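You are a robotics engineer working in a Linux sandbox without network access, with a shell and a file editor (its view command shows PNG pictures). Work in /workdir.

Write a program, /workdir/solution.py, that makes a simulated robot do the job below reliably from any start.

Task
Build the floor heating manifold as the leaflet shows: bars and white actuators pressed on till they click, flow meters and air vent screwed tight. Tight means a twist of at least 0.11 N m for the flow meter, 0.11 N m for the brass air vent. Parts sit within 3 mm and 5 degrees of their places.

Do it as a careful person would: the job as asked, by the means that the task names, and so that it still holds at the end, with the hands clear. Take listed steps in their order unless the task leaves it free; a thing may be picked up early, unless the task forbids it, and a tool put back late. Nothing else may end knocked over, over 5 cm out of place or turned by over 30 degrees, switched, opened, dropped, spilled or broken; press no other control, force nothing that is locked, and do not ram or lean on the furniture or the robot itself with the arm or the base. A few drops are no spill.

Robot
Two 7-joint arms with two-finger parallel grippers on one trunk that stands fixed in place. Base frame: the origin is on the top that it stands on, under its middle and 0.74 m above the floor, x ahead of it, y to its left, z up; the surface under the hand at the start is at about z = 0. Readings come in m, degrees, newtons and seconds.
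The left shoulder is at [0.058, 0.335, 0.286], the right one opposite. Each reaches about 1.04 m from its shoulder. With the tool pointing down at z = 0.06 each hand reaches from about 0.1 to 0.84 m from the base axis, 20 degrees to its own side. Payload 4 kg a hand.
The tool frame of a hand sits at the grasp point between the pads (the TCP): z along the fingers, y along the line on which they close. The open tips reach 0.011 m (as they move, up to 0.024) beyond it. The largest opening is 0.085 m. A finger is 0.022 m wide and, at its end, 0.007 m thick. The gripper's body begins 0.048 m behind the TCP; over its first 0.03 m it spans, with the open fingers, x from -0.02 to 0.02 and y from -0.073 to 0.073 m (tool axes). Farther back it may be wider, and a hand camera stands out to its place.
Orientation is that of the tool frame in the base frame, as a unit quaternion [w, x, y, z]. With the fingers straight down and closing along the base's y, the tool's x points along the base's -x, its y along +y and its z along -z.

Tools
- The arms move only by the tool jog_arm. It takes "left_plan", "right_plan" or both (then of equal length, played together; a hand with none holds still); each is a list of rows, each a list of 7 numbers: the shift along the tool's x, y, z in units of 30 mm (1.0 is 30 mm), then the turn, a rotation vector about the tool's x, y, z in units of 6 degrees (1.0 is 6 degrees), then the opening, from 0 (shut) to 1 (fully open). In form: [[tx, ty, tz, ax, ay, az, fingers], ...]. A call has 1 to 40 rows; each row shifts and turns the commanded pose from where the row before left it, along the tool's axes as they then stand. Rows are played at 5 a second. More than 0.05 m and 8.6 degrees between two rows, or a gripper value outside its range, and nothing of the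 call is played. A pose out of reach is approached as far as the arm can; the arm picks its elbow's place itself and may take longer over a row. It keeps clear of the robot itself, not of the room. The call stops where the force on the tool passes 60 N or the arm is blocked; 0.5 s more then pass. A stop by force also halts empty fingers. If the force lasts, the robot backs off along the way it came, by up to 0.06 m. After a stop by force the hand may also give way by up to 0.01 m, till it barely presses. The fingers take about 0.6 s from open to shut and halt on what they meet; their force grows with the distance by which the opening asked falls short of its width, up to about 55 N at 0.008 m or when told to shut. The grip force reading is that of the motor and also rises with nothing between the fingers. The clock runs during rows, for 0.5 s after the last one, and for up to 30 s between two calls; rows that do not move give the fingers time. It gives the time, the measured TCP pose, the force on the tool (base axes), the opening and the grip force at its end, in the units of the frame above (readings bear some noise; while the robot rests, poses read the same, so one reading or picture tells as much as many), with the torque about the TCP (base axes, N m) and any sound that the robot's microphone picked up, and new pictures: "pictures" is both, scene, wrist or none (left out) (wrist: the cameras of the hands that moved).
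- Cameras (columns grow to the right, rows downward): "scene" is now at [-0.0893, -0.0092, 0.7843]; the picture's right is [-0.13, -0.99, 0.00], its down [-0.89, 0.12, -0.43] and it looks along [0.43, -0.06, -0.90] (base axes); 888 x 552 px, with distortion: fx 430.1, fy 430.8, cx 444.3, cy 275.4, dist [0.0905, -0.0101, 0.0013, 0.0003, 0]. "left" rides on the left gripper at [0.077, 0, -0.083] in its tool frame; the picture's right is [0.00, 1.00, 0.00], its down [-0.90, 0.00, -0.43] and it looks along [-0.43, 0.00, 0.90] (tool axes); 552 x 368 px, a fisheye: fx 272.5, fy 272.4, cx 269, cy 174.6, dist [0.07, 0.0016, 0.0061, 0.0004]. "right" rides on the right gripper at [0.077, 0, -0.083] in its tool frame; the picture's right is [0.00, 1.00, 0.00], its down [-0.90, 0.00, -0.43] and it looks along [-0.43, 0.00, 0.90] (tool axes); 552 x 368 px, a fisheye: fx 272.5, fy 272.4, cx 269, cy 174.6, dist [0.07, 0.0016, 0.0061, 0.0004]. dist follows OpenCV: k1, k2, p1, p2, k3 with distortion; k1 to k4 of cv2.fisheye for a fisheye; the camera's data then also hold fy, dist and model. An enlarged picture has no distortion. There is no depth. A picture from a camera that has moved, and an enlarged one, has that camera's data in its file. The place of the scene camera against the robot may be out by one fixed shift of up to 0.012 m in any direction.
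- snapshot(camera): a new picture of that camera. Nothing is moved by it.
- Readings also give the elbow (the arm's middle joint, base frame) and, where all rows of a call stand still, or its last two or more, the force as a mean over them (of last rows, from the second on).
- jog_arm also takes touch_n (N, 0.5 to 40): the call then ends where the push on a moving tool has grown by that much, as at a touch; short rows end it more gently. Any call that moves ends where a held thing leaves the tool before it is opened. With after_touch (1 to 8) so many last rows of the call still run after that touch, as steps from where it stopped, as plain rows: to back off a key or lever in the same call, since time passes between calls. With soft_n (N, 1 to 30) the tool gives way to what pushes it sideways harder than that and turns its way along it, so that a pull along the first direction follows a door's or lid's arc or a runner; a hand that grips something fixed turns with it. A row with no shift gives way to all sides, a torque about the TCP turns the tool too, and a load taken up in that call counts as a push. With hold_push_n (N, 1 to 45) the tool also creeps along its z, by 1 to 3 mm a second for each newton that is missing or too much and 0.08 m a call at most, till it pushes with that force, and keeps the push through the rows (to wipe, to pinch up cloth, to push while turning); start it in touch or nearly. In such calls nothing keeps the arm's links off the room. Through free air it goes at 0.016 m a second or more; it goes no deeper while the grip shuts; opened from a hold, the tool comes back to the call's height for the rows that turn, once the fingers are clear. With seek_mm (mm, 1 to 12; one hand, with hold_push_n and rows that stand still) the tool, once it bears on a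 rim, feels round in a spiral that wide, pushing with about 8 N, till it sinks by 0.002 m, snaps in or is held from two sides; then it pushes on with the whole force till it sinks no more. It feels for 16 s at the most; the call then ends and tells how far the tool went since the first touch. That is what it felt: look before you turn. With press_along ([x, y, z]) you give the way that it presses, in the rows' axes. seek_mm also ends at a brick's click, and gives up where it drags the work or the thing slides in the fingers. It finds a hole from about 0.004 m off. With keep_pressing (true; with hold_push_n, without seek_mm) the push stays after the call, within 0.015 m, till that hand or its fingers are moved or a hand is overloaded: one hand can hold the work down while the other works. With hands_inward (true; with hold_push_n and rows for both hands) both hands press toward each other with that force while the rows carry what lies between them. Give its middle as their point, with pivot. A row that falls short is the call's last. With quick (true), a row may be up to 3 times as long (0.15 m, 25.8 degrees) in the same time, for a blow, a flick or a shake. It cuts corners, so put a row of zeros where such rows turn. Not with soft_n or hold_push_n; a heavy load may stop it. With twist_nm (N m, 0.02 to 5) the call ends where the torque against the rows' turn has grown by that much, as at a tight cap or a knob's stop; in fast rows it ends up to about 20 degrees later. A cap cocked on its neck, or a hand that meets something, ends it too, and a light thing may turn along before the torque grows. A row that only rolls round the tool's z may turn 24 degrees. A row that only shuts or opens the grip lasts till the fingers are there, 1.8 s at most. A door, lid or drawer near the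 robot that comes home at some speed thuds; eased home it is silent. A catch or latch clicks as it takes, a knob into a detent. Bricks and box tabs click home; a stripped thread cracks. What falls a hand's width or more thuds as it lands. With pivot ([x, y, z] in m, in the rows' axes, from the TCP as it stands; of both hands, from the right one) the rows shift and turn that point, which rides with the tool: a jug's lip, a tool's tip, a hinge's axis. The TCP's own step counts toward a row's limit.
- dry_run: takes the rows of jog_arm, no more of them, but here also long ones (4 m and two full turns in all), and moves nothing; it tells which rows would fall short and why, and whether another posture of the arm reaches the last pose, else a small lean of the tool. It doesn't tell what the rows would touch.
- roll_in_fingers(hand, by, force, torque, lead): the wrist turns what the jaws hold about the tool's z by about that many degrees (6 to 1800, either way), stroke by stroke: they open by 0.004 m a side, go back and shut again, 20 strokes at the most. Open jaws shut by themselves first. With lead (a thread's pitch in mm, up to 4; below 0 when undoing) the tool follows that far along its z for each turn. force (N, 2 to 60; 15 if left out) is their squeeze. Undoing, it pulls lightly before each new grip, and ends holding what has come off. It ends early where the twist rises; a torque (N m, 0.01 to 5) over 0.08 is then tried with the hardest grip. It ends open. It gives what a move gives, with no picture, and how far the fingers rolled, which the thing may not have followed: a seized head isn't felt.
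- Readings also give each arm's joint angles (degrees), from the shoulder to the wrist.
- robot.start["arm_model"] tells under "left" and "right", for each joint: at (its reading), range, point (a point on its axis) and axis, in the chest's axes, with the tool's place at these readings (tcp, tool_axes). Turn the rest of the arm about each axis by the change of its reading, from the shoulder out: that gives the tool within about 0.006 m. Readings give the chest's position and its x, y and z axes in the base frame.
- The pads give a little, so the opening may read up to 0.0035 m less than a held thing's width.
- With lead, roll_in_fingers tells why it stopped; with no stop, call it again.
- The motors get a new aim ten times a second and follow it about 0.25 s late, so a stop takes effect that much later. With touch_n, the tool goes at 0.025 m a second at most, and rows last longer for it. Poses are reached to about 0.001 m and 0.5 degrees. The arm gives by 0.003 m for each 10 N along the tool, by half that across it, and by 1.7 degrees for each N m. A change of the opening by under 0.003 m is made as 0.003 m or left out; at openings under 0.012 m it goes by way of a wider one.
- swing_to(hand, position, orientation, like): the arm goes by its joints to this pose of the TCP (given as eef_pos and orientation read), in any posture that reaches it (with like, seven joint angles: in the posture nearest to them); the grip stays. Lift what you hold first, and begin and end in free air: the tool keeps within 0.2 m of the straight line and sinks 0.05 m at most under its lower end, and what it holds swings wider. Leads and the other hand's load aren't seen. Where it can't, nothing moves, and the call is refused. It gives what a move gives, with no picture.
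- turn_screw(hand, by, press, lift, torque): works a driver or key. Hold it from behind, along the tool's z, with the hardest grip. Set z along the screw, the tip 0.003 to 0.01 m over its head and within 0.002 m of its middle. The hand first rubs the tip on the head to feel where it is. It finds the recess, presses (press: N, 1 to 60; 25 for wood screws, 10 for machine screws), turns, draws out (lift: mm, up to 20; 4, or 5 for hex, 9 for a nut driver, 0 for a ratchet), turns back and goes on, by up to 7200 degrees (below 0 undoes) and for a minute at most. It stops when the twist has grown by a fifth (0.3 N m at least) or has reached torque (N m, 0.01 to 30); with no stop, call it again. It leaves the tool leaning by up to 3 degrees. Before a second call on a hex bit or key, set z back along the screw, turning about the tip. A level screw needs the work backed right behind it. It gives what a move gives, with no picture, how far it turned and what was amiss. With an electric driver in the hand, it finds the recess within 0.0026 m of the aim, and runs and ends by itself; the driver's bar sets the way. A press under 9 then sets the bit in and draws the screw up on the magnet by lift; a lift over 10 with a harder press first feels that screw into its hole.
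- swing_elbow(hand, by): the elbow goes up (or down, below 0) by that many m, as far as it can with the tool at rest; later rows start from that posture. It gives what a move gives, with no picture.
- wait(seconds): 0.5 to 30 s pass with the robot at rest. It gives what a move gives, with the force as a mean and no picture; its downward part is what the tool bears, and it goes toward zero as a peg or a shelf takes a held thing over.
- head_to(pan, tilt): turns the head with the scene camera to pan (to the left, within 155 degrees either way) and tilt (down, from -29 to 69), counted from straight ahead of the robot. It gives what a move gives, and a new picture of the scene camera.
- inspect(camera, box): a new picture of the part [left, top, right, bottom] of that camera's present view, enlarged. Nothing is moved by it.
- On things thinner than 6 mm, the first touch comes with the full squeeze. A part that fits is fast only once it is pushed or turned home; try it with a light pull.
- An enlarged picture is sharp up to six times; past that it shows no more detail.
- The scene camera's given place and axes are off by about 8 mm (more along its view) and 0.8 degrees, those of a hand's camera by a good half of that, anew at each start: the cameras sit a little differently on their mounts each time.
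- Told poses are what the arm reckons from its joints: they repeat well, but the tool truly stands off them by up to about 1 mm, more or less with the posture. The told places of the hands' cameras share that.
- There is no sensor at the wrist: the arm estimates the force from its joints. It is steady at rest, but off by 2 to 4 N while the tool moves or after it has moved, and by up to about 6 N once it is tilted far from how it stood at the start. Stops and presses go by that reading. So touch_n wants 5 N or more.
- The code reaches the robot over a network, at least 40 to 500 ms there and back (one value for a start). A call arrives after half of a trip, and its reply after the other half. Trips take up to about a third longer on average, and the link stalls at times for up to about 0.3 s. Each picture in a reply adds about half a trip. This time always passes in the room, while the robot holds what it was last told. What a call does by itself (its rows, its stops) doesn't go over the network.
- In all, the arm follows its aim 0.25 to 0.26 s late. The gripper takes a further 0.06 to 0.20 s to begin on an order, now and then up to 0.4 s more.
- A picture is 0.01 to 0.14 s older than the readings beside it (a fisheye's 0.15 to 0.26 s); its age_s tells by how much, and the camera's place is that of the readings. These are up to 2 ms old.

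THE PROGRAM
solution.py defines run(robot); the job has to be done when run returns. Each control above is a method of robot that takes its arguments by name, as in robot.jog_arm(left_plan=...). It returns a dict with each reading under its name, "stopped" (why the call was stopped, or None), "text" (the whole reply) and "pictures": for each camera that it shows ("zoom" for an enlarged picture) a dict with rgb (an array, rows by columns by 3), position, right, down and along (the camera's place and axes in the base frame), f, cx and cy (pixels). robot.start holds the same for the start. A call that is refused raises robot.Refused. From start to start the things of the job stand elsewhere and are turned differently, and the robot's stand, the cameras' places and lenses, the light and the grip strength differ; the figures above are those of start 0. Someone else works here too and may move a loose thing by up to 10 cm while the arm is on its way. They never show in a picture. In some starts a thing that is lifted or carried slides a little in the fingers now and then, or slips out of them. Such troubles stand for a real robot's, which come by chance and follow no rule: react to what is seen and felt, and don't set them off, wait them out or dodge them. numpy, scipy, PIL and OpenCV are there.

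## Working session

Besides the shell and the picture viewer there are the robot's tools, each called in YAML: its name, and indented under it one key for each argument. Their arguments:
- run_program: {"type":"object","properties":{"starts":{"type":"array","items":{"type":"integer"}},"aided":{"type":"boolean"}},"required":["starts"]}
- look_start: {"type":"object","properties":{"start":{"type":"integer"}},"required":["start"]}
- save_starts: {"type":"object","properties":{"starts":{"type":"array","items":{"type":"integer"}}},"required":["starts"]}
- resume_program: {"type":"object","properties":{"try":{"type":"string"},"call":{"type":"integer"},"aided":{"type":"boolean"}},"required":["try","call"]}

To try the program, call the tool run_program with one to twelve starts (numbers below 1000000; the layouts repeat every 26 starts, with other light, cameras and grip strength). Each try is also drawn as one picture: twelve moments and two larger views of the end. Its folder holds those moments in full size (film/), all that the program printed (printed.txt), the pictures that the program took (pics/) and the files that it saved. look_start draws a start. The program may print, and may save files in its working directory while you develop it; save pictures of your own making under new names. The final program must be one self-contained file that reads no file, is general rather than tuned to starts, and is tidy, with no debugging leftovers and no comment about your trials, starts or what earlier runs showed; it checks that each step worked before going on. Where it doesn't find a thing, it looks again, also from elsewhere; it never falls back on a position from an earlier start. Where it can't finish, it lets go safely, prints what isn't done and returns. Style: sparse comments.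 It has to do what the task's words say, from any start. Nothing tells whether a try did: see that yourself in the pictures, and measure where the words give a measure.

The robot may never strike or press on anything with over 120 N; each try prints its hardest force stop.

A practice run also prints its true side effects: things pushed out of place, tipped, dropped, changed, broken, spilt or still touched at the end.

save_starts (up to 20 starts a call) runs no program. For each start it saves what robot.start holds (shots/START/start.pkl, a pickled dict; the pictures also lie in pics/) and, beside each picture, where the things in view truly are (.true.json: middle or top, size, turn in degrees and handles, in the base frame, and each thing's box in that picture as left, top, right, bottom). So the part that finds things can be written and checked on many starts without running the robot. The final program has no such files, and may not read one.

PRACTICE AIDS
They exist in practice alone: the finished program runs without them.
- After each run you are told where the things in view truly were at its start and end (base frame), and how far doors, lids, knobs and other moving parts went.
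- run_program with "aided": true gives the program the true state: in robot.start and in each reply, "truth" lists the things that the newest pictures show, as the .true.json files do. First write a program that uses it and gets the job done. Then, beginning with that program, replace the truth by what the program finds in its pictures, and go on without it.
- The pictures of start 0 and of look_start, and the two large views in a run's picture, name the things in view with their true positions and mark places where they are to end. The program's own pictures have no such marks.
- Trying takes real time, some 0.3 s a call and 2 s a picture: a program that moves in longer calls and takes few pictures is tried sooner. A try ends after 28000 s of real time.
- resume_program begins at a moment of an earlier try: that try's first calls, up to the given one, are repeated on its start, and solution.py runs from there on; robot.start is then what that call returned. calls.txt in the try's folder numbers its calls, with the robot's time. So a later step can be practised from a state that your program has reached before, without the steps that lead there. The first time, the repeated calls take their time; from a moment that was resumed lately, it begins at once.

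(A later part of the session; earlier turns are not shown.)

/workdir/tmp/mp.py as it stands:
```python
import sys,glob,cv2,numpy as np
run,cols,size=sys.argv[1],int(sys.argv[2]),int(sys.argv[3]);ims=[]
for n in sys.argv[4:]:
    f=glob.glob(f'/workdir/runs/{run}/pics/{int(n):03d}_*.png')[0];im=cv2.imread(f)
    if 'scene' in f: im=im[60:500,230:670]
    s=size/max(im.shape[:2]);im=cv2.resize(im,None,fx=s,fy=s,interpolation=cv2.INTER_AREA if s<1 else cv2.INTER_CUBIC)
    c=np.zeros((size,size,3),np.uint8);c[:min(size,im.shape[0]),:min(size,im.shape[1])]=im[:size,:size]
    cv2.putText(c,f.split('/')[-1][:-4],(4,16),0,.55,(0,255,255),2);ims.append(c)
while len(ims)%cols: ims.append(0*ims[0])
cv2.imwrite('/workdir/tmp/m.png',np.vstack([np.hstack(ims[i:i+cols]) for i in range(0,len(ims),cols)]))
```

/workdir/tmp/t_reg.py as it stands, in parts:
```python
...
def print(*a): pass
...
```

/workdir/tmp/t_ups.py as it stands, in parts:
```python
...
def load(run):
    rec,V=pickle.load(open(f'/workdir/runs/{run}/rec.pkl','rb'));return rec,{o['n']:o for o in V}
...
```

View /workdir/tmp/m.png

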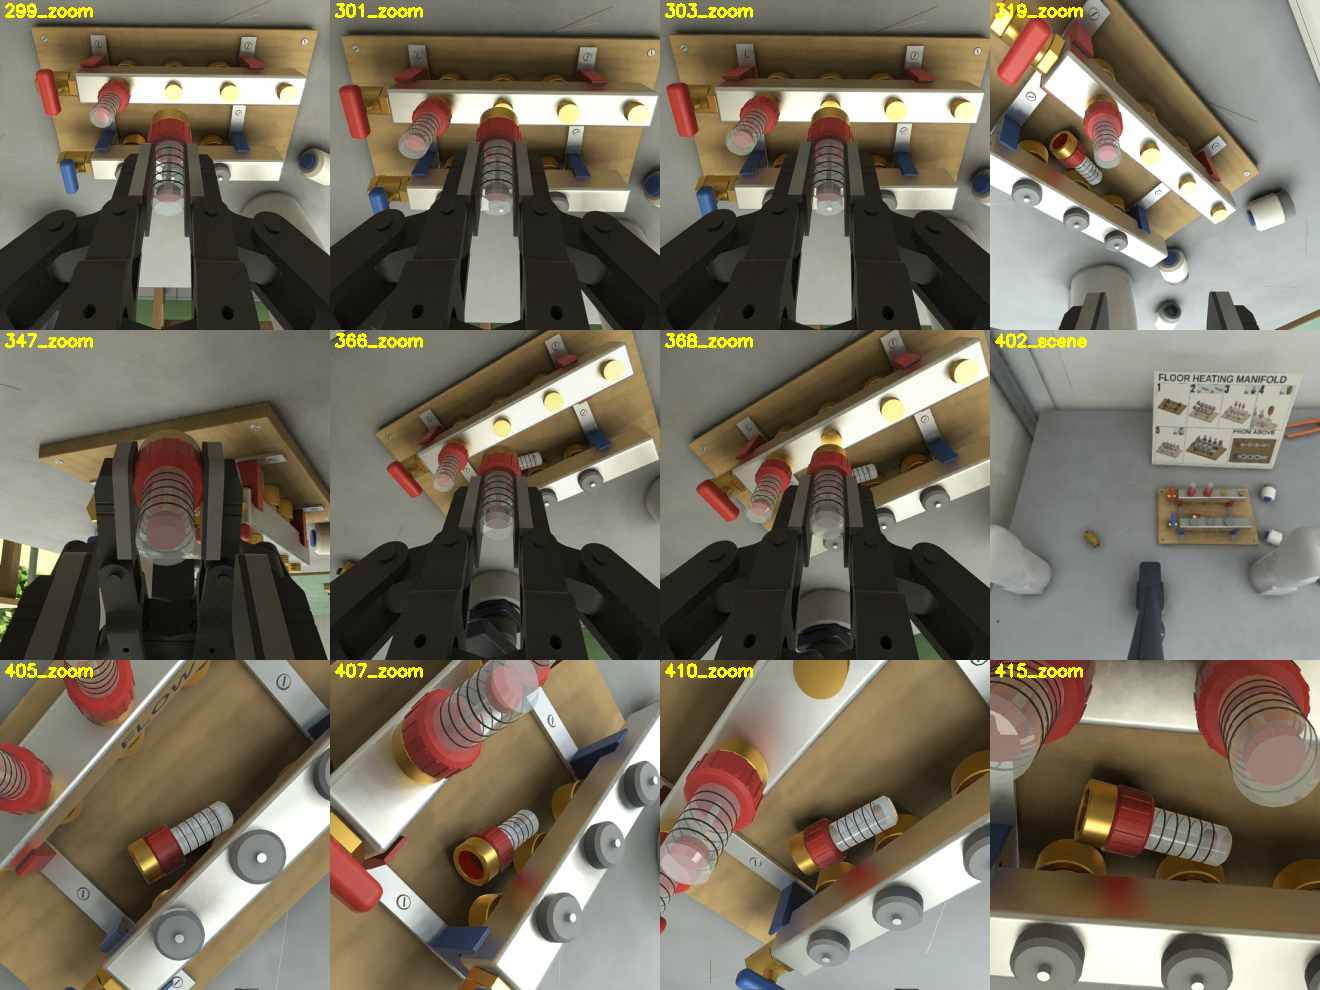

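```bash
cd /workdir; python3 tmp/mp.py 031_start1037 4 330 417 433 437 439 444 449 454 466; cp tmp/m.png tmp/m1.png; for r in 1038 1043; do echo $r; ls runs/031_start$r/pics | grep png | grep -v zoom | head -24 | tr '\n' ' '; echo; done
```

```text
1038
000_left.png 000_right.png 000_scene.png 001_scene.png 010_scene.png 011_scene.png 047_scene.png 048_scene.png 051_left.png 055_right.png 059_left.png 1017_right.png 1056_left.png 1063_right.png 1094_left.png 1127_scene.png 1148_scene.png 1149_scene.png 1189_left.png 1219_left.png 1246_left.png 1295_right.png 1304_left.png 1310_right.png 
1043
000_left.png 000_right.png 000_scene.png 001_scene.png 013_scene.png 014_scene.png 053_scene.png 1040_left.png 1098_right.png 1124_right.png 1147_right.png 1162_left.png 1204_right.png 1226_right.png 1231_scene.png 1232_scene.png 1233_scene.png 1236_right.png 1242_right.png 1275_left.png 1308_right.png 1319_left.png 1329_right.png 1356_left.png 
```

View /workdir/tmp/m1.png

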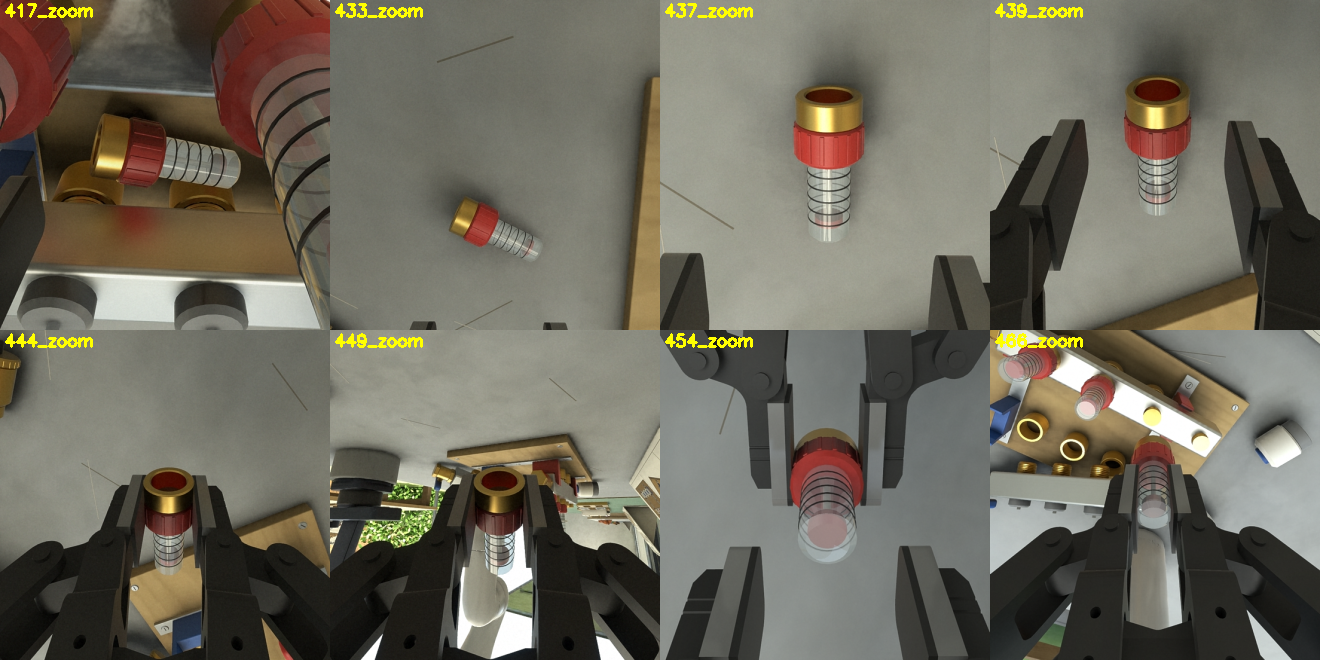

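```bash
cd /workdir; for r in 1038 1043; do echo $r; ls runs/031_start$r/pics | grep png | sort -n | awk -F_ '$1>330 && $1<860' | sed 's/_zoom.png//;s/.png//' | tr '\n' ' '; echo; done
```

```text
1038
333_left 335 340 342 347 353_left 355 360 362 379 386 388 393 397 401 402 413 415 431 436 438 443 446 450 451 461 463 478 486 488 493 501_right 503 506 512 518 520 525 529 534 535 547 549 558_scene 560 566 568 573 576 580 581 594 599_right 602 604 607 612 614 619 626 632 633 648 650 652 660_scene 663 665 667 675 677 679 683_left 685 689 692 695 697 701 704_right 708 710 712 714 716 718 723_left 726 731 735 738 741 743 748_right 751 753 759 764_left 767_right 769 771 775 778 780 782 787_left 791 794 797 799 801 805 811_right 817_left 820_scene 823 826 828 831_scene 832_scene 838 842 844 854 857 
1043
337 344 346 351 355 361 362 375 377 395 399 401 408_right 410 414 416 421 432_left 436 438 440 449 451 462_right 464 466 468 471 477 479 484 490 495 496 508 510 522 526 528 533 542 544 546 559 570 573 581 592 594 599 604 609 610 627 629 631 641_scene 643_right 646_right 651 656 658 664 666 668 671_left 675 680 689 696_right 702_left 706_right 709 711 713 718_left 722 724 727 735 737 739 748_right 750 753 756 758 760 762 769_right 776 778 780 783_scene 787 789 792 795_scene 796_scene 800 804 806 811 813 819 822_right 825_right 828 830 836 839 843 845 856_left 
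```

```bash
cd /workdir; python3 tmp/mp.py 031_start1038 5 264 486 488 493 501 503 506 512 518 520 525 529 534 535 547 549 594 599 602 604 607; cp tmp/m.png tmp/m1.png; python3 tmp/mp.py 031_start1043 5 264 395 399 401 408 410 414 416 421 432 436 438 440 449 451 462 464 466 468 471 641; cp tmp/m.png tmp/m2.png
```

```text
(no output)
```

View /workdir/tmp/m1.png

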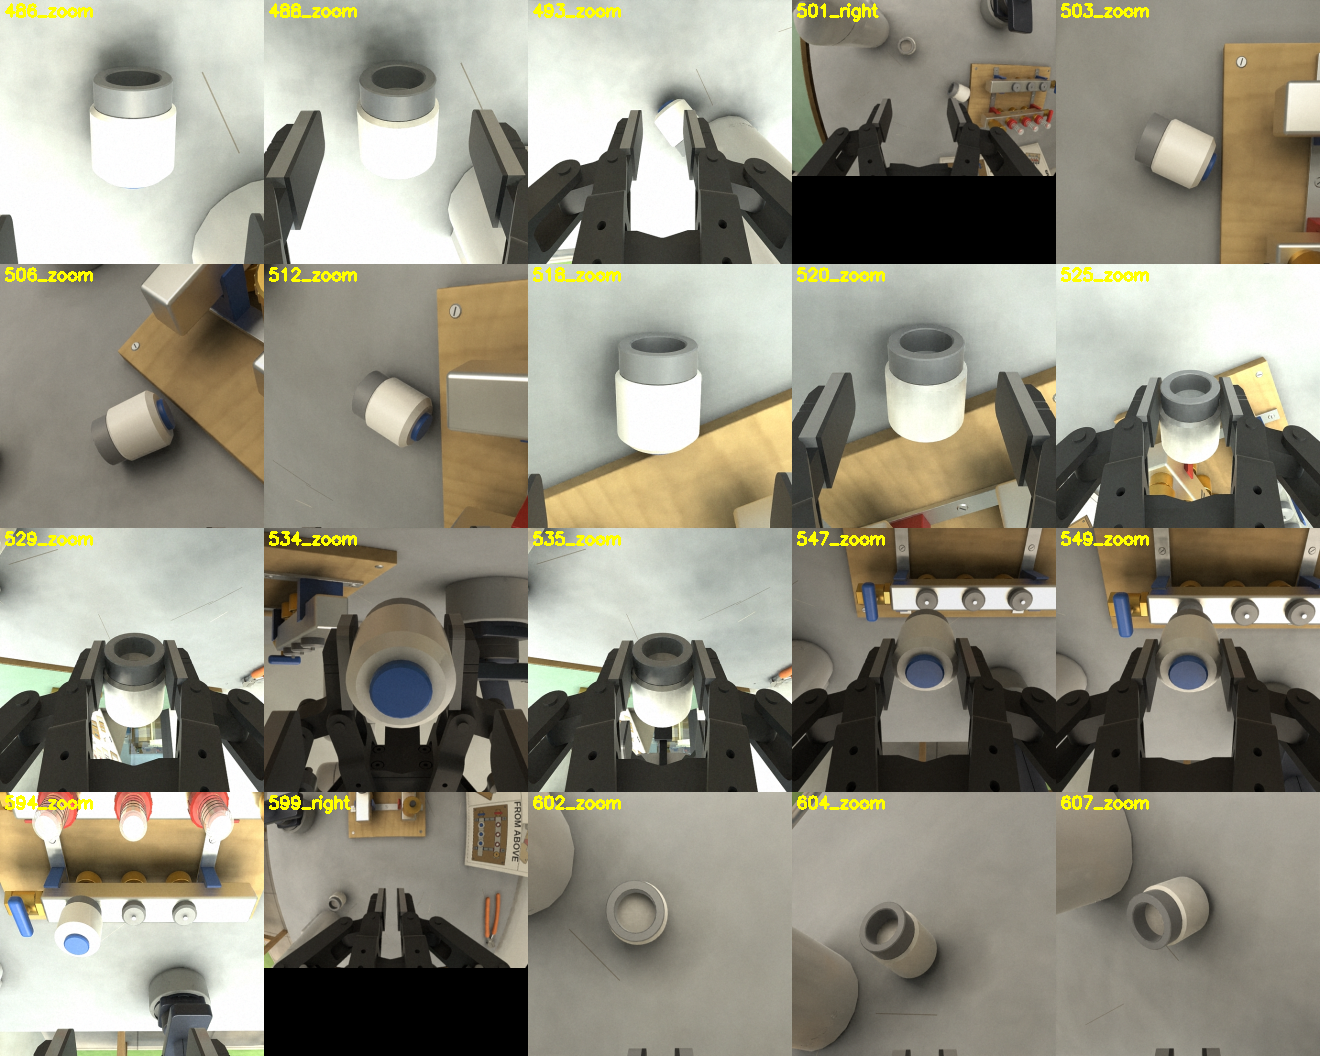

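View /workdir/tmp/m2.png

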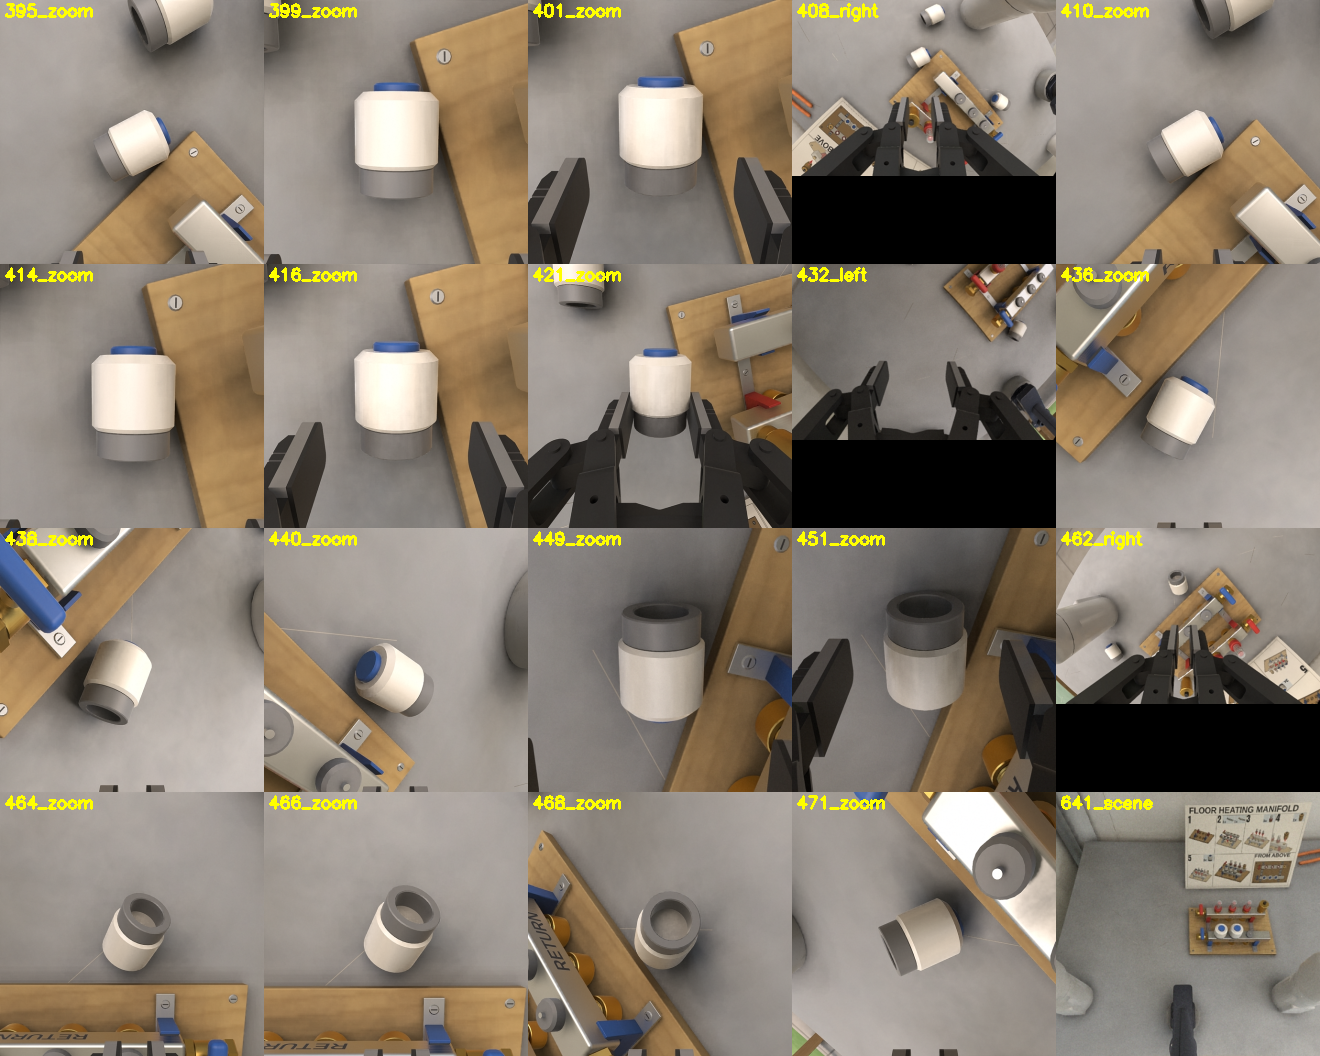

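```bash
cd /workdir; sed -n 1,135p dev/p5_plan.py
```

```text
# ---------------------------------------------------------------- planning

TABLE = [Box(NONE, (-1500, 1500), (-1500, 1500), (-100, 0))], np.eye(4)
CLUTTER = TABLE[0], pose(0.045 * EZ)
LEAFLET_HULL = [Box(NONE, (-6, 30), (-216, 216), (0, 303), LEAN), Box(NONE, (60, 200), (-216, 216), (0, 110)),
                Box(NONE, (115, 175), (-216, 216), (0, 240))]
LINK, SHARE, GIRTH = np.array([(1, u, 60 + 10 * (u > 0.9)) for u in np.linspace(0.15, 1, 9)]
                              + [(2, u, 52 + 6 * (u > 0.9)) for u in np.linspace(0.15, 1, 8)]
                              + [(3, u, 44) for u in (0.35, 0.7, 1)]).T
LINK = LINK.astype(int)
TRANSIT, TIGHT, LOWEST_ELBOW = 15 * MM, 1.5 * MM, 0.45


def carried(poses, points):
    return points @ poses[:, :3, :3].transpose(0, 2, 1) + poses[:, None, :3, 3]


def clearance(points, radii, bodies, cap=0.03):
    """For each set of spheres, its least distance from the bodies, up to cap."""
    flat, radii = points.reshape(-1, 3), np.broadcast_to(radii, points.shape[:2]).ravel()
    least, slack = np.full(len(flat), cap), cap + radii.max(initial=0)
    for solids, T in bodies:
        centres, sizes = apply(T, [s.T[:3, 3] for s in solids]), np.array([[s.size] for s in solids]) + slack
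        near = np.arange(len(flat))
        for k, (lo, hi) in enumerate(zip((centres - sizes).min(0), (centres + sizes).max(0))):
            near = near[(flat[near, k] > lo) & (flat[near, k] < hi)]
        X = flat[near]
        for solid, centre, size in zip(solids, centres, sizes) if len(near) else ():
            close = ((X - centre) ** 2 @ np.ones(3)) < size ** 2
            if close.any():
                k = near[close]
                least[k] = np.minimum(least[k], solid.distance(apply(inverse(T @ solid.T), X[close])) - radii[k])
    return least.reshape(points.shape[:2]).min(1, initial=cap)


def from_segment(points, a, b):
    d = (b - a)[:, None]
    u = np.clip(((points - a[:, None]) * d).sum(2) / (d * d).sum(2), 0, 1)
    return np.linalg.norm(points - a[:, None] - u[..., None] * d, axis=2)


@functools.lru_cache(None)
def hand_points(width_mm):
    solids = hand_solids(width_mm)
    bulk, fingers = skin(solids[:6], 19 * MM), skin(solids[6:], 11.5 * MM)
    return np.vstack([bulk, fingers]), np.repeat([4 * MM, 0], [len(bulk), len(fingers)])


def hand_body(T, width):
    return hand_solids(round(width / MM)), T


def foot_body(arm):
    return [Round(ROBOT, 46.5, (0, 170), arm.shoulder * [1, 1, 0] / MM)], np.eye(4)


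def arm_body(arm, q):
    J = arm.joints(np.array([q]))[0][0]
    return [*foot_body(arm)[0], *map(limb, [J[0] + 0.2 * EZ, *J[1:]], J[1:], (52, 62, 54, 45))], np.eye(4)


def hand_gap(poses, width, bodies, cap=0.03):
    points, radii = hand_points(round(width / MM))
    return clearance(carried(np.array(poses).reshape(-1, 4, 4), points), radii, bodies, cap)


def shifted(poses, by):
    poses = np.array(poses)
    poses[..., :3, 3] += by
    return poses


class Mover:
    """Finds postures and routes for one arm among obstacles; load holds points of the carried thing in the tool's frame."""

    def __init__(self, arm, bodies, width, load=np.zeros((0, 3))):
        self.arm, self.bodies, self.width, self.load = arm, list(bodies), width, load

    def tool_gap(self, poses):
        """The gap round the hand and its load on a journey, which keeps above whatever may lie on the table."""
        bodies = [*self.bodies, CLUTTER]
        gaps = hand_gap(poses, self.width, bodies)
        return np.minimum(gaps, clearance(carried(poses, self.load), 0, bodies)) if len(self.load) else gaps

    def arm_gap(self, Q):
        J, T = self.arm.joints(Q)
        spheres = J[:, LINK] + SHARE[:, None] * (J[:, LINK + 1] - J[:, LINK])
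        tool = carried(T, np.vstack([hand_points(round(self.width / MM))[0][::7], self.load[::5]]))
        own = [from_segment(tool, J[:, 0], J[:, 1]) - 0.055, from_segment(tool, J[:, 1], J[:, 2]) - 0.065,
               from_segment(spheres[:, LINK > 1], J[:, 0], J[:, 1]) - 0.115, J[:, 2, 2:] - LOWEST_ELBOW]
        return np.minimum(clearance(spheres, GIRTH * MM, [*self.bodies, CLUTTER]), np.hstack(own).min(1))

    def gap(self, Q):
        return np.minimum(self.arm_gap(Q), self.tool_gap(self.arm.chain(Q)[2]))

    def follow(self, Q, poses):
        """Where the arm ends when the tool is led through these poses, and whether it gets there freely."""
        Q, fine = Q.copy(), np.ones(len(Q), bool)
        for goals in poses:
            if fine.any():
                Q[fine], reached = self.arm.track(Q[fine], goals[fine])
                reached &= (self.arm.room(Q[fine], [2, 2, 2, 2, 7, 2, 7]) > 0.5) & (Q[fine, 3] > 22)
                fine[fine] = reached & (self.arm_gap(Q[fine]) > 8 * MM)
        return Q, fine

    def ways_in(self, goals, costs, vias=None, roll=0, most=60):
        """Postures from which the tool can go to a goal by way of goal + each of its vias, and roll there:
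        the goal's index, the posture at the first via and its cost."""
        goals, costs = np.array(goals).reshape(-1, 4, 4), np.array(costs, float)
        stations = np.zeros((1, len(goals), 3))
        if vias is not None:
            corners = np.concatenate([np.broadcast_to(vias, (len(goals), *np.shape(vias)[-2:])).transpose(1, 0, 2), stations])
            stations = np.array([a + u * (b - a) for a, b in zip(corners, corners[1:]) for u in (0, 0.4, 0.75)] + [corners[-1]])
        path = np.array([shifted(goals, station) for station in stations])
        fine = self.tool_gap(path[0]) > TRANSIT
        for poses in path[:0:-1]:
            fine[fine] = hand_gap(poses[fine], self.width, [*self.bodies, TABLE]) > TIGHT
        found = [np.zeros(0, int)], [np.zeros((0, 7))], [np.zeros(0)]
        order = np.flatnonzero(fine)[np.argsort(costs[fine])]
        for batch in np.split(order, range(most, len(order), most)) if len(order) else ():
            index, Q, cost = self.arm.postures(goals[batch])
            index = batch[index]
            start, fine = self.follow(Q, path[::-2, index])
            fine &= self.follow(Q, [goals[index] @ turned(EZ, a) for a in range(30, roll + 1, 30)])[1]
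            if fine.any():
                fine[fine] = self.arm_gap(start[fine]) > TRANSIT
            for pile, part in zip(found, (index, start, costs[index] + cost + (np.abs(start - Q).max(1, initial=0) / 50) ** 2)):
                pile.append(part[fine])
            if len(set(np.concatenate(found[0]))) > most / 4:
                break
        return tuple(np.concatenate(pile) for pile in found)

    def clear(self, a, b, least):
```

```bash
cd /workdir; cat > tmp/t_roll.py <<'EOF'
import pickle,glob,os,re,numpy as np
np.set_printoptions(suppress=True,precision=0,linewidth=200)
N={'actuator':'valve actuator','flow meter':'flow meter','air vent':'brass air vent'}
rows=[]
for p in sorted(glob.glob('/workdir/runs/0[12][0-9]_*/log.txt')):
    d=os.path.dirname(p);L=open(p).read().split('\n')
    ev=[]
    for l in L:
        m=re.match(r'\s+\[(\d+)\] build FAILED the (actuator|flow meter|air vent) slipped',l)
        if m: ev.append((int(m[1]),m[2]))
    if not ev: continue
    try: rec=pickle.load(open(d+'/rec.pkl','rb'))
    except Exception as e: continue
    rec=rec[0] if isinstance(rec,tuple) else rec
    R=[(i,r) for i,r in enumerate(rec) if not isinstance(r[2],str)]
    if not any('truth' in r[2] for i,r in R): continue
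    for n,kind in ev:
        mv=[(i,r) for i,r in R if i<=n and r[0] in('swing_to','jog_arm')]
        (i0,a),(i1,b)=mv[-2],mv[-1]
        side=b[1].get('hand') or ('left' if 'left_plan' in b[1] else 'right')
        # the move in which the width fell
        A,B=np.array(a[2][side+'_eef_pos']),np.array(b[2][side+'_eef_pos'])
        before=[np.array(t['centre']) for i,r in R if i<n for t in (r[2].get('truth') or []) if t['name']==N[kind]]
        land=None
        for i,r in R:
            if n<i<n+60 and r[2].get('pictures'):
                for t in r[2].get('truth') or []:
                    c=np.array(t['centre'])
                    if t['name']==N[kind] and c[2]<.07 and all(np.linalg.norm(c-x)>.0015 for x in before): land=c;break
                if land is not None: break
        if land is None: print(d[-14:],n,kind,b[0],A*1000,B*1000,'not seen');continue
        u=np.linspace(0,1,50)[:,None];dist=np.linalg.norm((A+u*(B-A)-land)[:,:2],axis=1).min()
        rows.append((kind,b[0],np.linalg.norm((B-A)[:2]),(A[2]+B[2])/2,dist,d[-14:],n,land))
for kind in N:
    print(kind)
    for r in sorted([r for r in rows if r[0]==kind],key=lambda r:(r[1],r[2])):
        if kind=='actuator' or r[4]>.1: print(f'  {r[1]:9s} step {r[2]*1000:4.0f} z {r[3]*1000:4.0f} went {r[4]*1000:4.0f}',r[5],r[6],r[7]*1000)
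    print('  n',sum(r[0]==kind for r in rows))
EOF
timeout 550 python3 tmp/t_roll.py | cut -c1-130
```

```text
ns/020_start12 411 air vent jog_arm [ 324. -320.  188.] [ 324. -320.  188.] not seen
ns/020_start25 280 flow meter jog_arm [ 290. -187.  190.] [ 290. -187.  190.] not seen
ns/021_start12 208 flow meter jog_arm [297. -66. 190.] [297. -66. 190.] not seen
ns/021_start12 287 flow meter jog_arm [ 339. -195.  190.] [ 339. -195.  190.] not seen
ns/021_start17 216 flow meter jog_arm [326. -40. 189.] [326. -40. 189.] not seen
actuator
  jog_arm   step    2 z   46 went   23 /029_start5006 391 [  72. -199.   26.]
  jog_arm   step    4 z   69 went   21 /026_start1010 348 [ 140. -496.   20.]
  jog_arm   step    6 z   50 went    9 /026_start1013 447 [ 418. -299.   20.]
  swing_to  step    3 z  122 went  163 /029_start5008 387 [ 196. -554.   20.]
  swing_to  step   34 z  158 went  113 /026_start1010 397 [198.  31.  20.]
  swing_to  step   41 z  137 went  111 /029_start5028 504 [ 296. -212.   32.]
  swing_to  step   58 z  133 went  247 /029_start5002 552 [ 562. -478.   20.]
  swing_to  step   90 z  103 went   66 /029_start5017 498 [ 415. -290.   20.]
  swing_to  step  130 z  177 went  429 /025_start1009 503 [ 653. -787.   20.]
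  swing_to  step  139 z  137 went  492 /026_start1010 518 [-111.  261. -714.]
  n 10
flow meter
  jog_arm   step    0 z  190 went  109 ns/021_start12 368 [ 309. -137.   24.]
  swing_to  step    1 z  158 went  118 /026_start1004 229 [283. 212.  12.]
  n 12
air vent
  swing_to  step   39 z  196 went  140 /026_start1004 408 [ 438. -151.   23.]
  swing_to  step  214 z  121 went  130 /026_start1004 371 [347.  39.  15.]
  n 9
```

```bash
cd /workdir; sed -n 135,212p dev/p5_plan.py; cat dev/p2_arm.py
```

```text
    def clear(self, a, b, least):
        J = self.arm.joints(np.linspace(a, b, 7))[1]
        path = carried(J, np.array([[0.1, 0, -0.1], [0, 0, 0.02], [0, 0, -0.3], *self.load[::40]]))
        n = int(np.linalg.norm(np.diff(path, axis=0), axis=2).sum(0).max() / 0.015) + int(np.abs(b - a).max() / 10) + 2
        Q = np.linspace(a, b, n)
        return self.gap(Q[::4]).min() > least and self.gap(Q).min() > least

    def margin(self, a, b):
        """The gap to keep between two postures; one that is already close to something may keep that distance."""
        return min(0.8 * TRANSIT, self.gap(np.array([a, b])).min() - 1.5 * MM)

    def level(self, a, b, height, straight):
        """Waypoints from a to b that keep the hand and its load no higher than these ends, or that height, call for."""
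        Q = np.linspace(a, b, int(np.abs(b - a).max() / 28) + 2)
        T = self.arm.chain(Q)[2]
        if straight:
            T[:, :3, 3] = np.linspace(T[0, :3, 3], T[-1, :3, 3], len(T))
        low = carried(T, np.vstack([hand_points(round(self.width / MM))[0], self.load]))[..., 2].min(1)
        lift = np.maximum(np.linspace(low[0], low[-1], len(T)), height) - low
        Q, reached = self.arm.track(Q, shifted(T, lift[:, None] * EZ), 12)
        reached[[0, -1]] &= lift[[0, -1]] > 5 * MM
        return [*Q[reached & (self.arm.room(Q) > 2.5)], b]

    def route(self, a, b, height):
        """Free joint-space waypoints from a to b at that height, or None."""
        least = self.margin(a, b)
        for path in (self.level(a, b, height, straight) for straight in (True, False)) if height or len(self.load) else [[b]]:
            if all(self.clear(p, q, least) for p, q in zip([a, *path], path)):
                return path
        return None

    def detour(self, a, b):
        """Waypoints from a to b by two random trees of paths that grow till they meet, or None."""
        least, trees = self.margin(a, b), ([[a]], [[b]])
        lo, hi = np.maximum(np.minimum(a, b) - 50, self.arm.lo + 5), np.minimum(np.maximum(a, b) + 50, self.arm.hi - 5)

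        def nearest(tree, q):
            return min(tree, key=lambda path: np.abs(path[-1] - q) @ [4, 4, 3, 3, 2, 2, 1])

        for k, aim in enumerate(RANDOM.uniform(lo, hi, (400, 7))):
            path = nearest(trees[k % 2], aim)
            q = path[-1] + (aim - path[-1]) * min(1, 35 / np.abs(aim - path[-1]).max())
            if self.clear(path[-1], q, least):
                trees[k % 2].append([*path, q])
                rest = nearest(trees[1 - k % 2], q)
                if self.clear(q, rest[-1], least):
                    return [*path, q, *rest[::-1]][::-1 if k % 2 else 1][1:]
        return None

    def first_route(self, q, ways, chance=0, detours=2):
        """The goal's index and the waypoints for the best of the ranked ways in that a route leads to, or None.
        A load is carried as low as it can be."""
        tries = itertools.product(ways[:8] + ways[8::max(1, len(ways) // 8)], (0, 0.07, 0.1, 0.145, 0.21, 0.32))
        dread = 20 if len(self.load) else 0.1
        for (_, index, goal), height in sorted(tries, key=lambda pair: pair[0][0] + dread * pair[1] + chance * RANDOM.random()):
            if route := self.route(q, goal, height):
                return index, route
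        for _, index, goal in ways[:detours]:
            if route := self.detour(q, goal):
                return index, route
        return None


def fitting_grasps(kind, spins):
    """Tool poses in the part's frame from which it can be pressed or screwed on, with their costs."""
    if kind.spins:
        reach = tips(kind.top_width)
        return [(pose(EZ * (z * MM + reach), frame(-EZ, y)), (z - 28) / 3) for z in (28, 31, 34) for y in spins]
    return [(pose([x * MM, 0, 8 * MM], frame(-EZ, y)), abs(x + 4) / 25)
            for x in (-4, -16, 12, -24, 20, -32, 28) for y in (EY, -EY)]


def round_ways(T, reach, cheap):
    """Directions across the axis of a round part at T, within reach (degrees) of the steepest if it lies flat, with costs."""
    down, flat = -unit(T[2, :3] * [1, 1, 0] + 1e-6 * EX), np.linalg.norm(T[2, :2])
    return [(turn(EZ, roll) @ down, (flat * roll / cheap) ** 2) for roll in range(-180, 180, 12) if flat * abs(roll) <= reach]




# ---------------------------------------------------------------- kinematics

def about(axis, radians):
    K = np.cross(np.eye(3), axis)
    s, c = np.sin(radians)[:, None, None], np.cos(radians)[:, None, None]
    return np.eye(3) + s * K + (1 - c) * (K @ K)


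def zyz(R, branch):
    b = branch * np.arccos(np.clip(R[:, 2, 2], -1, 1))
    a = np.arctan2(branch * R[:, 1, 2], branch * R[:, 0, 2])
    rest = (about(EZ, a) @ about(EY, b)).transpose(0, 2, 1) @ R
    return np.column_stack([a, b, np.arctan2(rest[:, 1, 0], rest[:, 0, 0])])


class Arm:
    """Forward and inverse kinematics of one arm; joint angles in degrees, any number of postures at once."""

    def __init__(self, model, chest):
        self.lo, self.hi = np.array(model['range'], float).T
        self.points, self.axes = apply(chest, model['point']), unit(model['axis']) @ chest[:3, :3].T
        axes = np.array(model['tool_axes'], float)
        self.tool = chest @ pose(model['tcp'], frame(axes[2], axes[1]))
        points, axes, tool = self.chain(-np.array([model['at']], float))
        self.points, self.axes, self.tool = points[0], axes[0], tool[0]
        self.signs = np.sign(self.axes[:, 1] + self.axes[:, 2])
        self.shoulder = np.array([*self.points[0, :2], self.points[1, 2]])
        heights = [*self.points[[1, 3, 5], 2], self.tool[2, 3]]
        self.upper, self.fore, self.hand = np.diff(heights)

    def chain(self, Q):
        Q = np.radians(Q)
        R, t = np.tile(np.eye(3), (len(Q), 1, 1)), np.zeros((len(Q), 3))
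        points, axes = [], []
        for i in range(7):
            points.append(R @ self.points[i] + t)
            axes.append(R @ self.axes[i])
            R = R @ about(self.axes[i], Q[:, i])
            t = points[-1] - R @ self.points[i]
        T = np.tile(np.eye(4), (len(Q), 1, 1))
        T[:, :3, :3], T[:, :3, 3] = R, t
        return np.stack(points, 1), np.stack(axes, 1), T @ self.tool

    def fk(self, q):
        return self.chain(np.array([q], float))[2][0]

    def track(self, Q, goals, rounds=5):
        """Least joint motion from Q to the goal poses, and whether each got there."""
        goals = np.broadcast_to(goals, (len(Q), 4, 4))
        for _ in range(rounds + 1):
            points, axes, T = self.chain(Q)
            spin = Rotation.from_matrix(goals[:, :3, :3] @ T[:, :3, :3].transpose(0, 2, 1)).as_rotvec()
            error = np.hstack([goals[:, :3, 3] - T[:, :3, 3], 0.3 * spin])
            J = np.concatenate([np.cross(axes, T[:, None, :3, 3] - points), 0.3 * axes], 2)
            step = J @ np.linalg.solve(J.transpose(0, 2, 1) @ J + 1e-5 * np.eye(6), error[..., None])
            Q = Q + np.clip(np.degrees(step[..., 0]), -15, 15)
        return Q, np.linalg.norm(error, axis=1) < 3e-4

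    def room(self, Q, spare=0):
        return (np.minimum(Q - self.lo, self.hi - Q) - spare).min(-1)

    def postures(self, goals, swivels=(0, 12, -12, 25, -25, 42, -42, 60, -60)):
        """Postures that reach the goal poses: the index of the goal, the joint angles and a measure of strain."""
        goals = np.array(goals).reshape(-1, 4, 4)
        index, swivel, shoulder, wrist = (a.ravel() for a in np.meshgrid(
            np.arange(len(goals)), np.radians(swivels), (1, -1), (1, -1), indexing='ij'))
        reach = goals[index, :3, 3] - self.hand * goals[index, :3, 2] - self.shoulder
        d, u = np.linalg.norm(reach, axis=1), unit(reach)
        side = unit(np.cross(EZ, u))
        up = np.cos(swivel)[:, None] * np.cross(u, side) + np.sin(swivel)[:, None] * side
        lift = np.arccos(np.clip((self.upper ** 2 + d * d - self.fore ** 2) / (2 * self.upper * d), -1, 1))
        bend = np.arccos(np.clip((d * d - self.upper ** 2 - self.fore ** 2) / (2 * self.upper * self.fore), -1, 1))
        z, y = np.cos(lift)[:, None] * u + np.sin(lift)[:, None] * up, np.cross(up, u)
        upper = np.stack([np.cross(y, z), y, z], 2)
        hand = (upper @ about(EY, bend)).transpose(0, 2, 1) @ goals[index, :3, :3] @ self.tool[:3, :3].T
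        Q = np.degrees(np.column_stack([zyz(upper, shoulder), bend, zyz(hand, wrist)])) * self.signs
        keep = (bend > 0.2) & (self.room(Q) > -4) & (np.abs(Q[:, [0, 2]]) < 150).all(1)
        if not keep.any():
            return index[keep], Q[keep], swivel[keep]
        index, swivel = index[keep], swivel[keep]
        Q, reached = self.track(Q[keep], goals[index])
        strain = (np.degrees(swivel) / 45) ** 2 + (Q[:, 2] / 90) ** 2 + (Q[:, 4] / 130) ** 2 + 0.5 * (Q[:, 5] < 0)
        strain += (np.maximum(0, 1 - np.minimum(Q - self.lo, self.hi - Q) / 20) ** 2).sum(1)
        strain += np.maximum(0, 1 - np.abs(Q[:, 5]) / 20) + 5 * np.maximum(0, 1 - np.abs(Q[:, 3]) / 45) ** 2
        keep = reached & (self.room(Q) > 2.5)
        return index[keep], Q[keep], strain[keep]

    def joints(self, Q):
        """The foot, shoulder, elbow, wrist and flange of each posture, and the tool's pose."""
        points, _, T = self.chain(Q)
        foot = np.broadcast_to(self.shoulder * [1, 1, 0], (len(Q), 3))
        return np.stack([foot, points[:, 1], points[:, 3], points[:, 5], T[:, :3, 3] - 0.19 * T[:, :3, 2]], 1), T
```

```bash
cd /workdir; cat > tmp/t_sw.py <<'EOF'
import pickle,numpy as np
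rec=pickle.load(open('/workdir/runs/030_start1023/rec.pkl','rb'))[0]
R=[r for r in rec if not isinstance(r[2],str)];st={};rows=[]
prev=None
for r in R:
    if r[0]=='swing_to' and prev[0] in('swing_to','jog_arm'):
        s=r[1]['hand'];dq=np.abs(np.array(r[2][s+'_joint angles'])-st[s+'_joint angles']);d=np.linalg.norm(np.array(r[2][s+'_eef_pos'])-st[s+'_eef_pos'])
        rows.append((dq.max(),dq.argmax(),d*1000,r[2]['time_s']-st['time_s']))
    st.update(r[2]);prev=r
rows.sort()
for x in rows[::3]: print('%5.1f j%d %4.0f mm %.2f s'%x)
print([r[2]['text'] for r in R if r[0]=='swing_to'][20][:600])
EOF
python3 tmp/t_sw.py | paste - - - | cut -c1-900
```

```text
  0.1 j1    0 mm 1.00 s	  0.1 j2    0 mm 1.00 s	  0.2 j4    0 mm 1.00 s
  2.7 j2    0 mm 1.00 s	 18.3 j4  162 mm 1.70 s	 19.1 j4  162 mm 1.80 s
 20.3 j5  117 mm 1.90 s	 21.2 j6   34 mm 2.00 s	 22.4 j6   37 mm 2.00 s
 23.3 j6   37 mm 2.00 s	 24.6 j4   60 mm 2.10 s	 24.9 j5  143 mm 2.10 s
 25.1 j0  161 mm 2.00 s	 25.3 j0  183 mm 2.10 s	 25.5 j4   76 mm 2.40 s
 26.4 j4   85 mm 2.10 s	 26.5 j6   35 mm 2.20 s	 27.4 j0   88 mm 2.10 s
 27.7 j6   36 mm 5.10 s	 28.5 j6   36 mm 2.30 s	 28.9 j3  157 mm 2.10 s
 29.6 j6   40 mm 2.30 s	 30.5 j5  176 mm 2.40 s	 32.7 j6   51 mm 2.50 s
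 34.8 j3  125 mm 4.00 s	 35.7 j6  185 mm 2.90 s	 36.3 j4  195 mm 2.70 s
 36.5 j4  368 mm 2.70 s	 37.9 j0  412 mm 2.70 s	 38.8 j0  198 mm 3.40 s
 39.0 j6  292 mm 2.80 s	 39.6 j6  277 mm 2.80 s	 39.9 j6   92 mm 2.90 s
 40.8 j6  231 mm 2.90 s	 41.4 j6  365 mm 3.00 s	 43.3 j6   58 mm 3.00 s
 45.1 j6   44 mm 3.20 s	 46.6 j6   37 mm 3.20 s	 49.2 j1  507 mm 3.10 s
 49.9 j6  230 mm 3.30 s	 51.2 j6  117 mm 3.40 s	 51.7 j6   69 mm 3.40 s
 53.0 j5  380 mm 3.40 s	 53.5 j6  270 mm 3.50 s	 53.9 j6  147 mm 3.50 s
 56.2 j6   32 mm 3.70 s	 56.9 j0  484 mm 4.40 s	 59.9 j1  719 mm 3.90 s
 62.1 j6    5 mm 4.10 s	 64.7 j6  299 mm 4.10 s	 68.8 j6  200 mm 4.30 s
 69.9 j6  334 mm 4.30 s	time_s: 129.1	left_eef_pos: [0.4001, 0.3198, 0.6595]
left_orientation: [0.001, 0.924, -0.001, 0.383]	left_wrist_force: [-0.4, -0.4, 1.2]	left_ft_torque: [0.31, 0.11, -0.25]
left_grip_width: 0.0852	left_gripper_force: 0.1	left_joint angles: [6.0, -17.7, 0.9, 70.1, 3.7, 82.7, -3.8]
left_elbow: [-0.066, 0.3492, 0.687]	right_eef_pos: [0.3364, -0.1801, 0.2301]	right_orientation: [0.027, 0.975, -0.202, -0.085]
right_wrist_force: [-1.7, 0.6, 0.7]	right_ft_torque: [-0.04, -0.22, -0.1]	right_grip_width: 0.0852
right_gripper_force: 0.0	right_joint angles: [25.7, 13.1, 0.8, 107.6, -3.7, 69.0, -46.6]	righ
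```

```bash
cd /workdir; python3 -c "import mujoco" 2>&1 | tail -1; cat > tmp/t_cam.py <<'EOF'
import sys,glob,json,numpy as np
np.set_printoptions(suppress=True,precision=2)
run=sys.argv[1];pics=sorted((int(f.split('/')[-1].split('_')[0]),f) for f in glob.glob(f'/workdir/runs/{run}/pics/*.json'))
calls=[l.split() for l in open(f'/workdir/runs/{run}/calls.txt')]
shots=[c for c in calls if c[3] in('snapshot','inspect','head_to')];pics=[p for p in pics if p[0]>0]
m={p[0]:(c,p[1]) for p,c in zip(pics,shots)};a,b=int(sys.argv[2]),int(sys.argv[3]);last=None
for n in sorted(m):
    if a<=n<=b:
        c,f=m[n];d=json.load(open(f))
        if last: print('     ',' '.join(f'{x[3][:2]}{float(x[1])-float(calls[int(x[0])-2][1]):.1f}' for x in calls[last:int(c[0])-1]))
        print(n,f.split('_')[-1][:-5],'call',c[0],c[1],np.array(d['position']),np.array(d['along']));last=int(c[0])
EOF
python3 tmp/t_cam.py 031_start1038 560 600; echo; python3 tmp/t_cam.py 031_start1043 414 436; python3 tmp/mp.py 031_start1038 4 330 566 568 573 576 580 581 594 660
```

```text
560 zoom call 510 1646.6 [ 0.41 -0.05  0.25] [-0.16 -0.16 -0.97]
      sw5.5 jo1.2 sw4.0 sw4.0 jo1.0
566 zoom call 516 1662.6 [ 0.34 -0.07  0.22] [ 0.41  0.15 -0.9 ]
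      jo2.1
568 zoom call 518 1665.0 [ 0.35 -0.07  0.14] [ 0.4   0.14 -0.9 ]
      jo3.1 jo1.9 jo1.2 jo1.2
573 zoom call 523 1672.7 [ 0.34 -0.07  0.17] [ 0.4   0.14 -0.9 ]
      sw7.7 sw2.2
576 zoom call 526 1682.9 [ 0.34 -0.25  0.22] [ 0.   -0.09 -1.  ]
      jo1.7 sw3.7 jo1.0
580 zoom call 530 1689.6 [ 0.34 -0.42  0.12] [-0.    1.   -0.09]
      
581 zoom call 531 1690.1 [ 0.34 -0.25  0.22] [ 0.   -0.09 -1.  ]
      jo2.6 jo3.0 jo1.4 jo1.1 jo1.7 sw2.9 sw3.0 sw2.4 sw2.2 jo1.3 sw3.4 sw2.8
594 zoom call 544 1718.2 [0.35 0.08 0.29] [-0.78  0.   -0.62]
      sw4.7 sw2.9 sw2.7
599 right call 548 1728.8 [ 0.26 -0.09  0.33] [ 0.   -0.23 -0.97]

414 zoom call 369 1221.1 [ 0.23 -0.39  0.24] [ 0.23  0.15 -0.96]
      jo2.0
416 zoom call 371 1223.3 [ 0.21 -0.37  0.16] [ 0.23  0.15 -0.96]
      jo2.8 jo1.8 jo1.1 jo1.3
421 zoom call 376 1230.4 [ 0.22 -0.38  0.2 ] [ 0.23  0.14 -0.96]
      sw8.0 sw2.1 sw2.1 sw2.1 sw1.9 jo1.3 sw4.6 sw3.6 sw3.2
432 left call 386 1259.5 [0.38 0.06 0.33] [-0.16  0.17 -0.97]
      sw5.0 sw4.3 sw4.2
436 zoom call 390 1273.2 [ 0.17 -0.11  0.26] [-0.17  0.16 -0.97]
```

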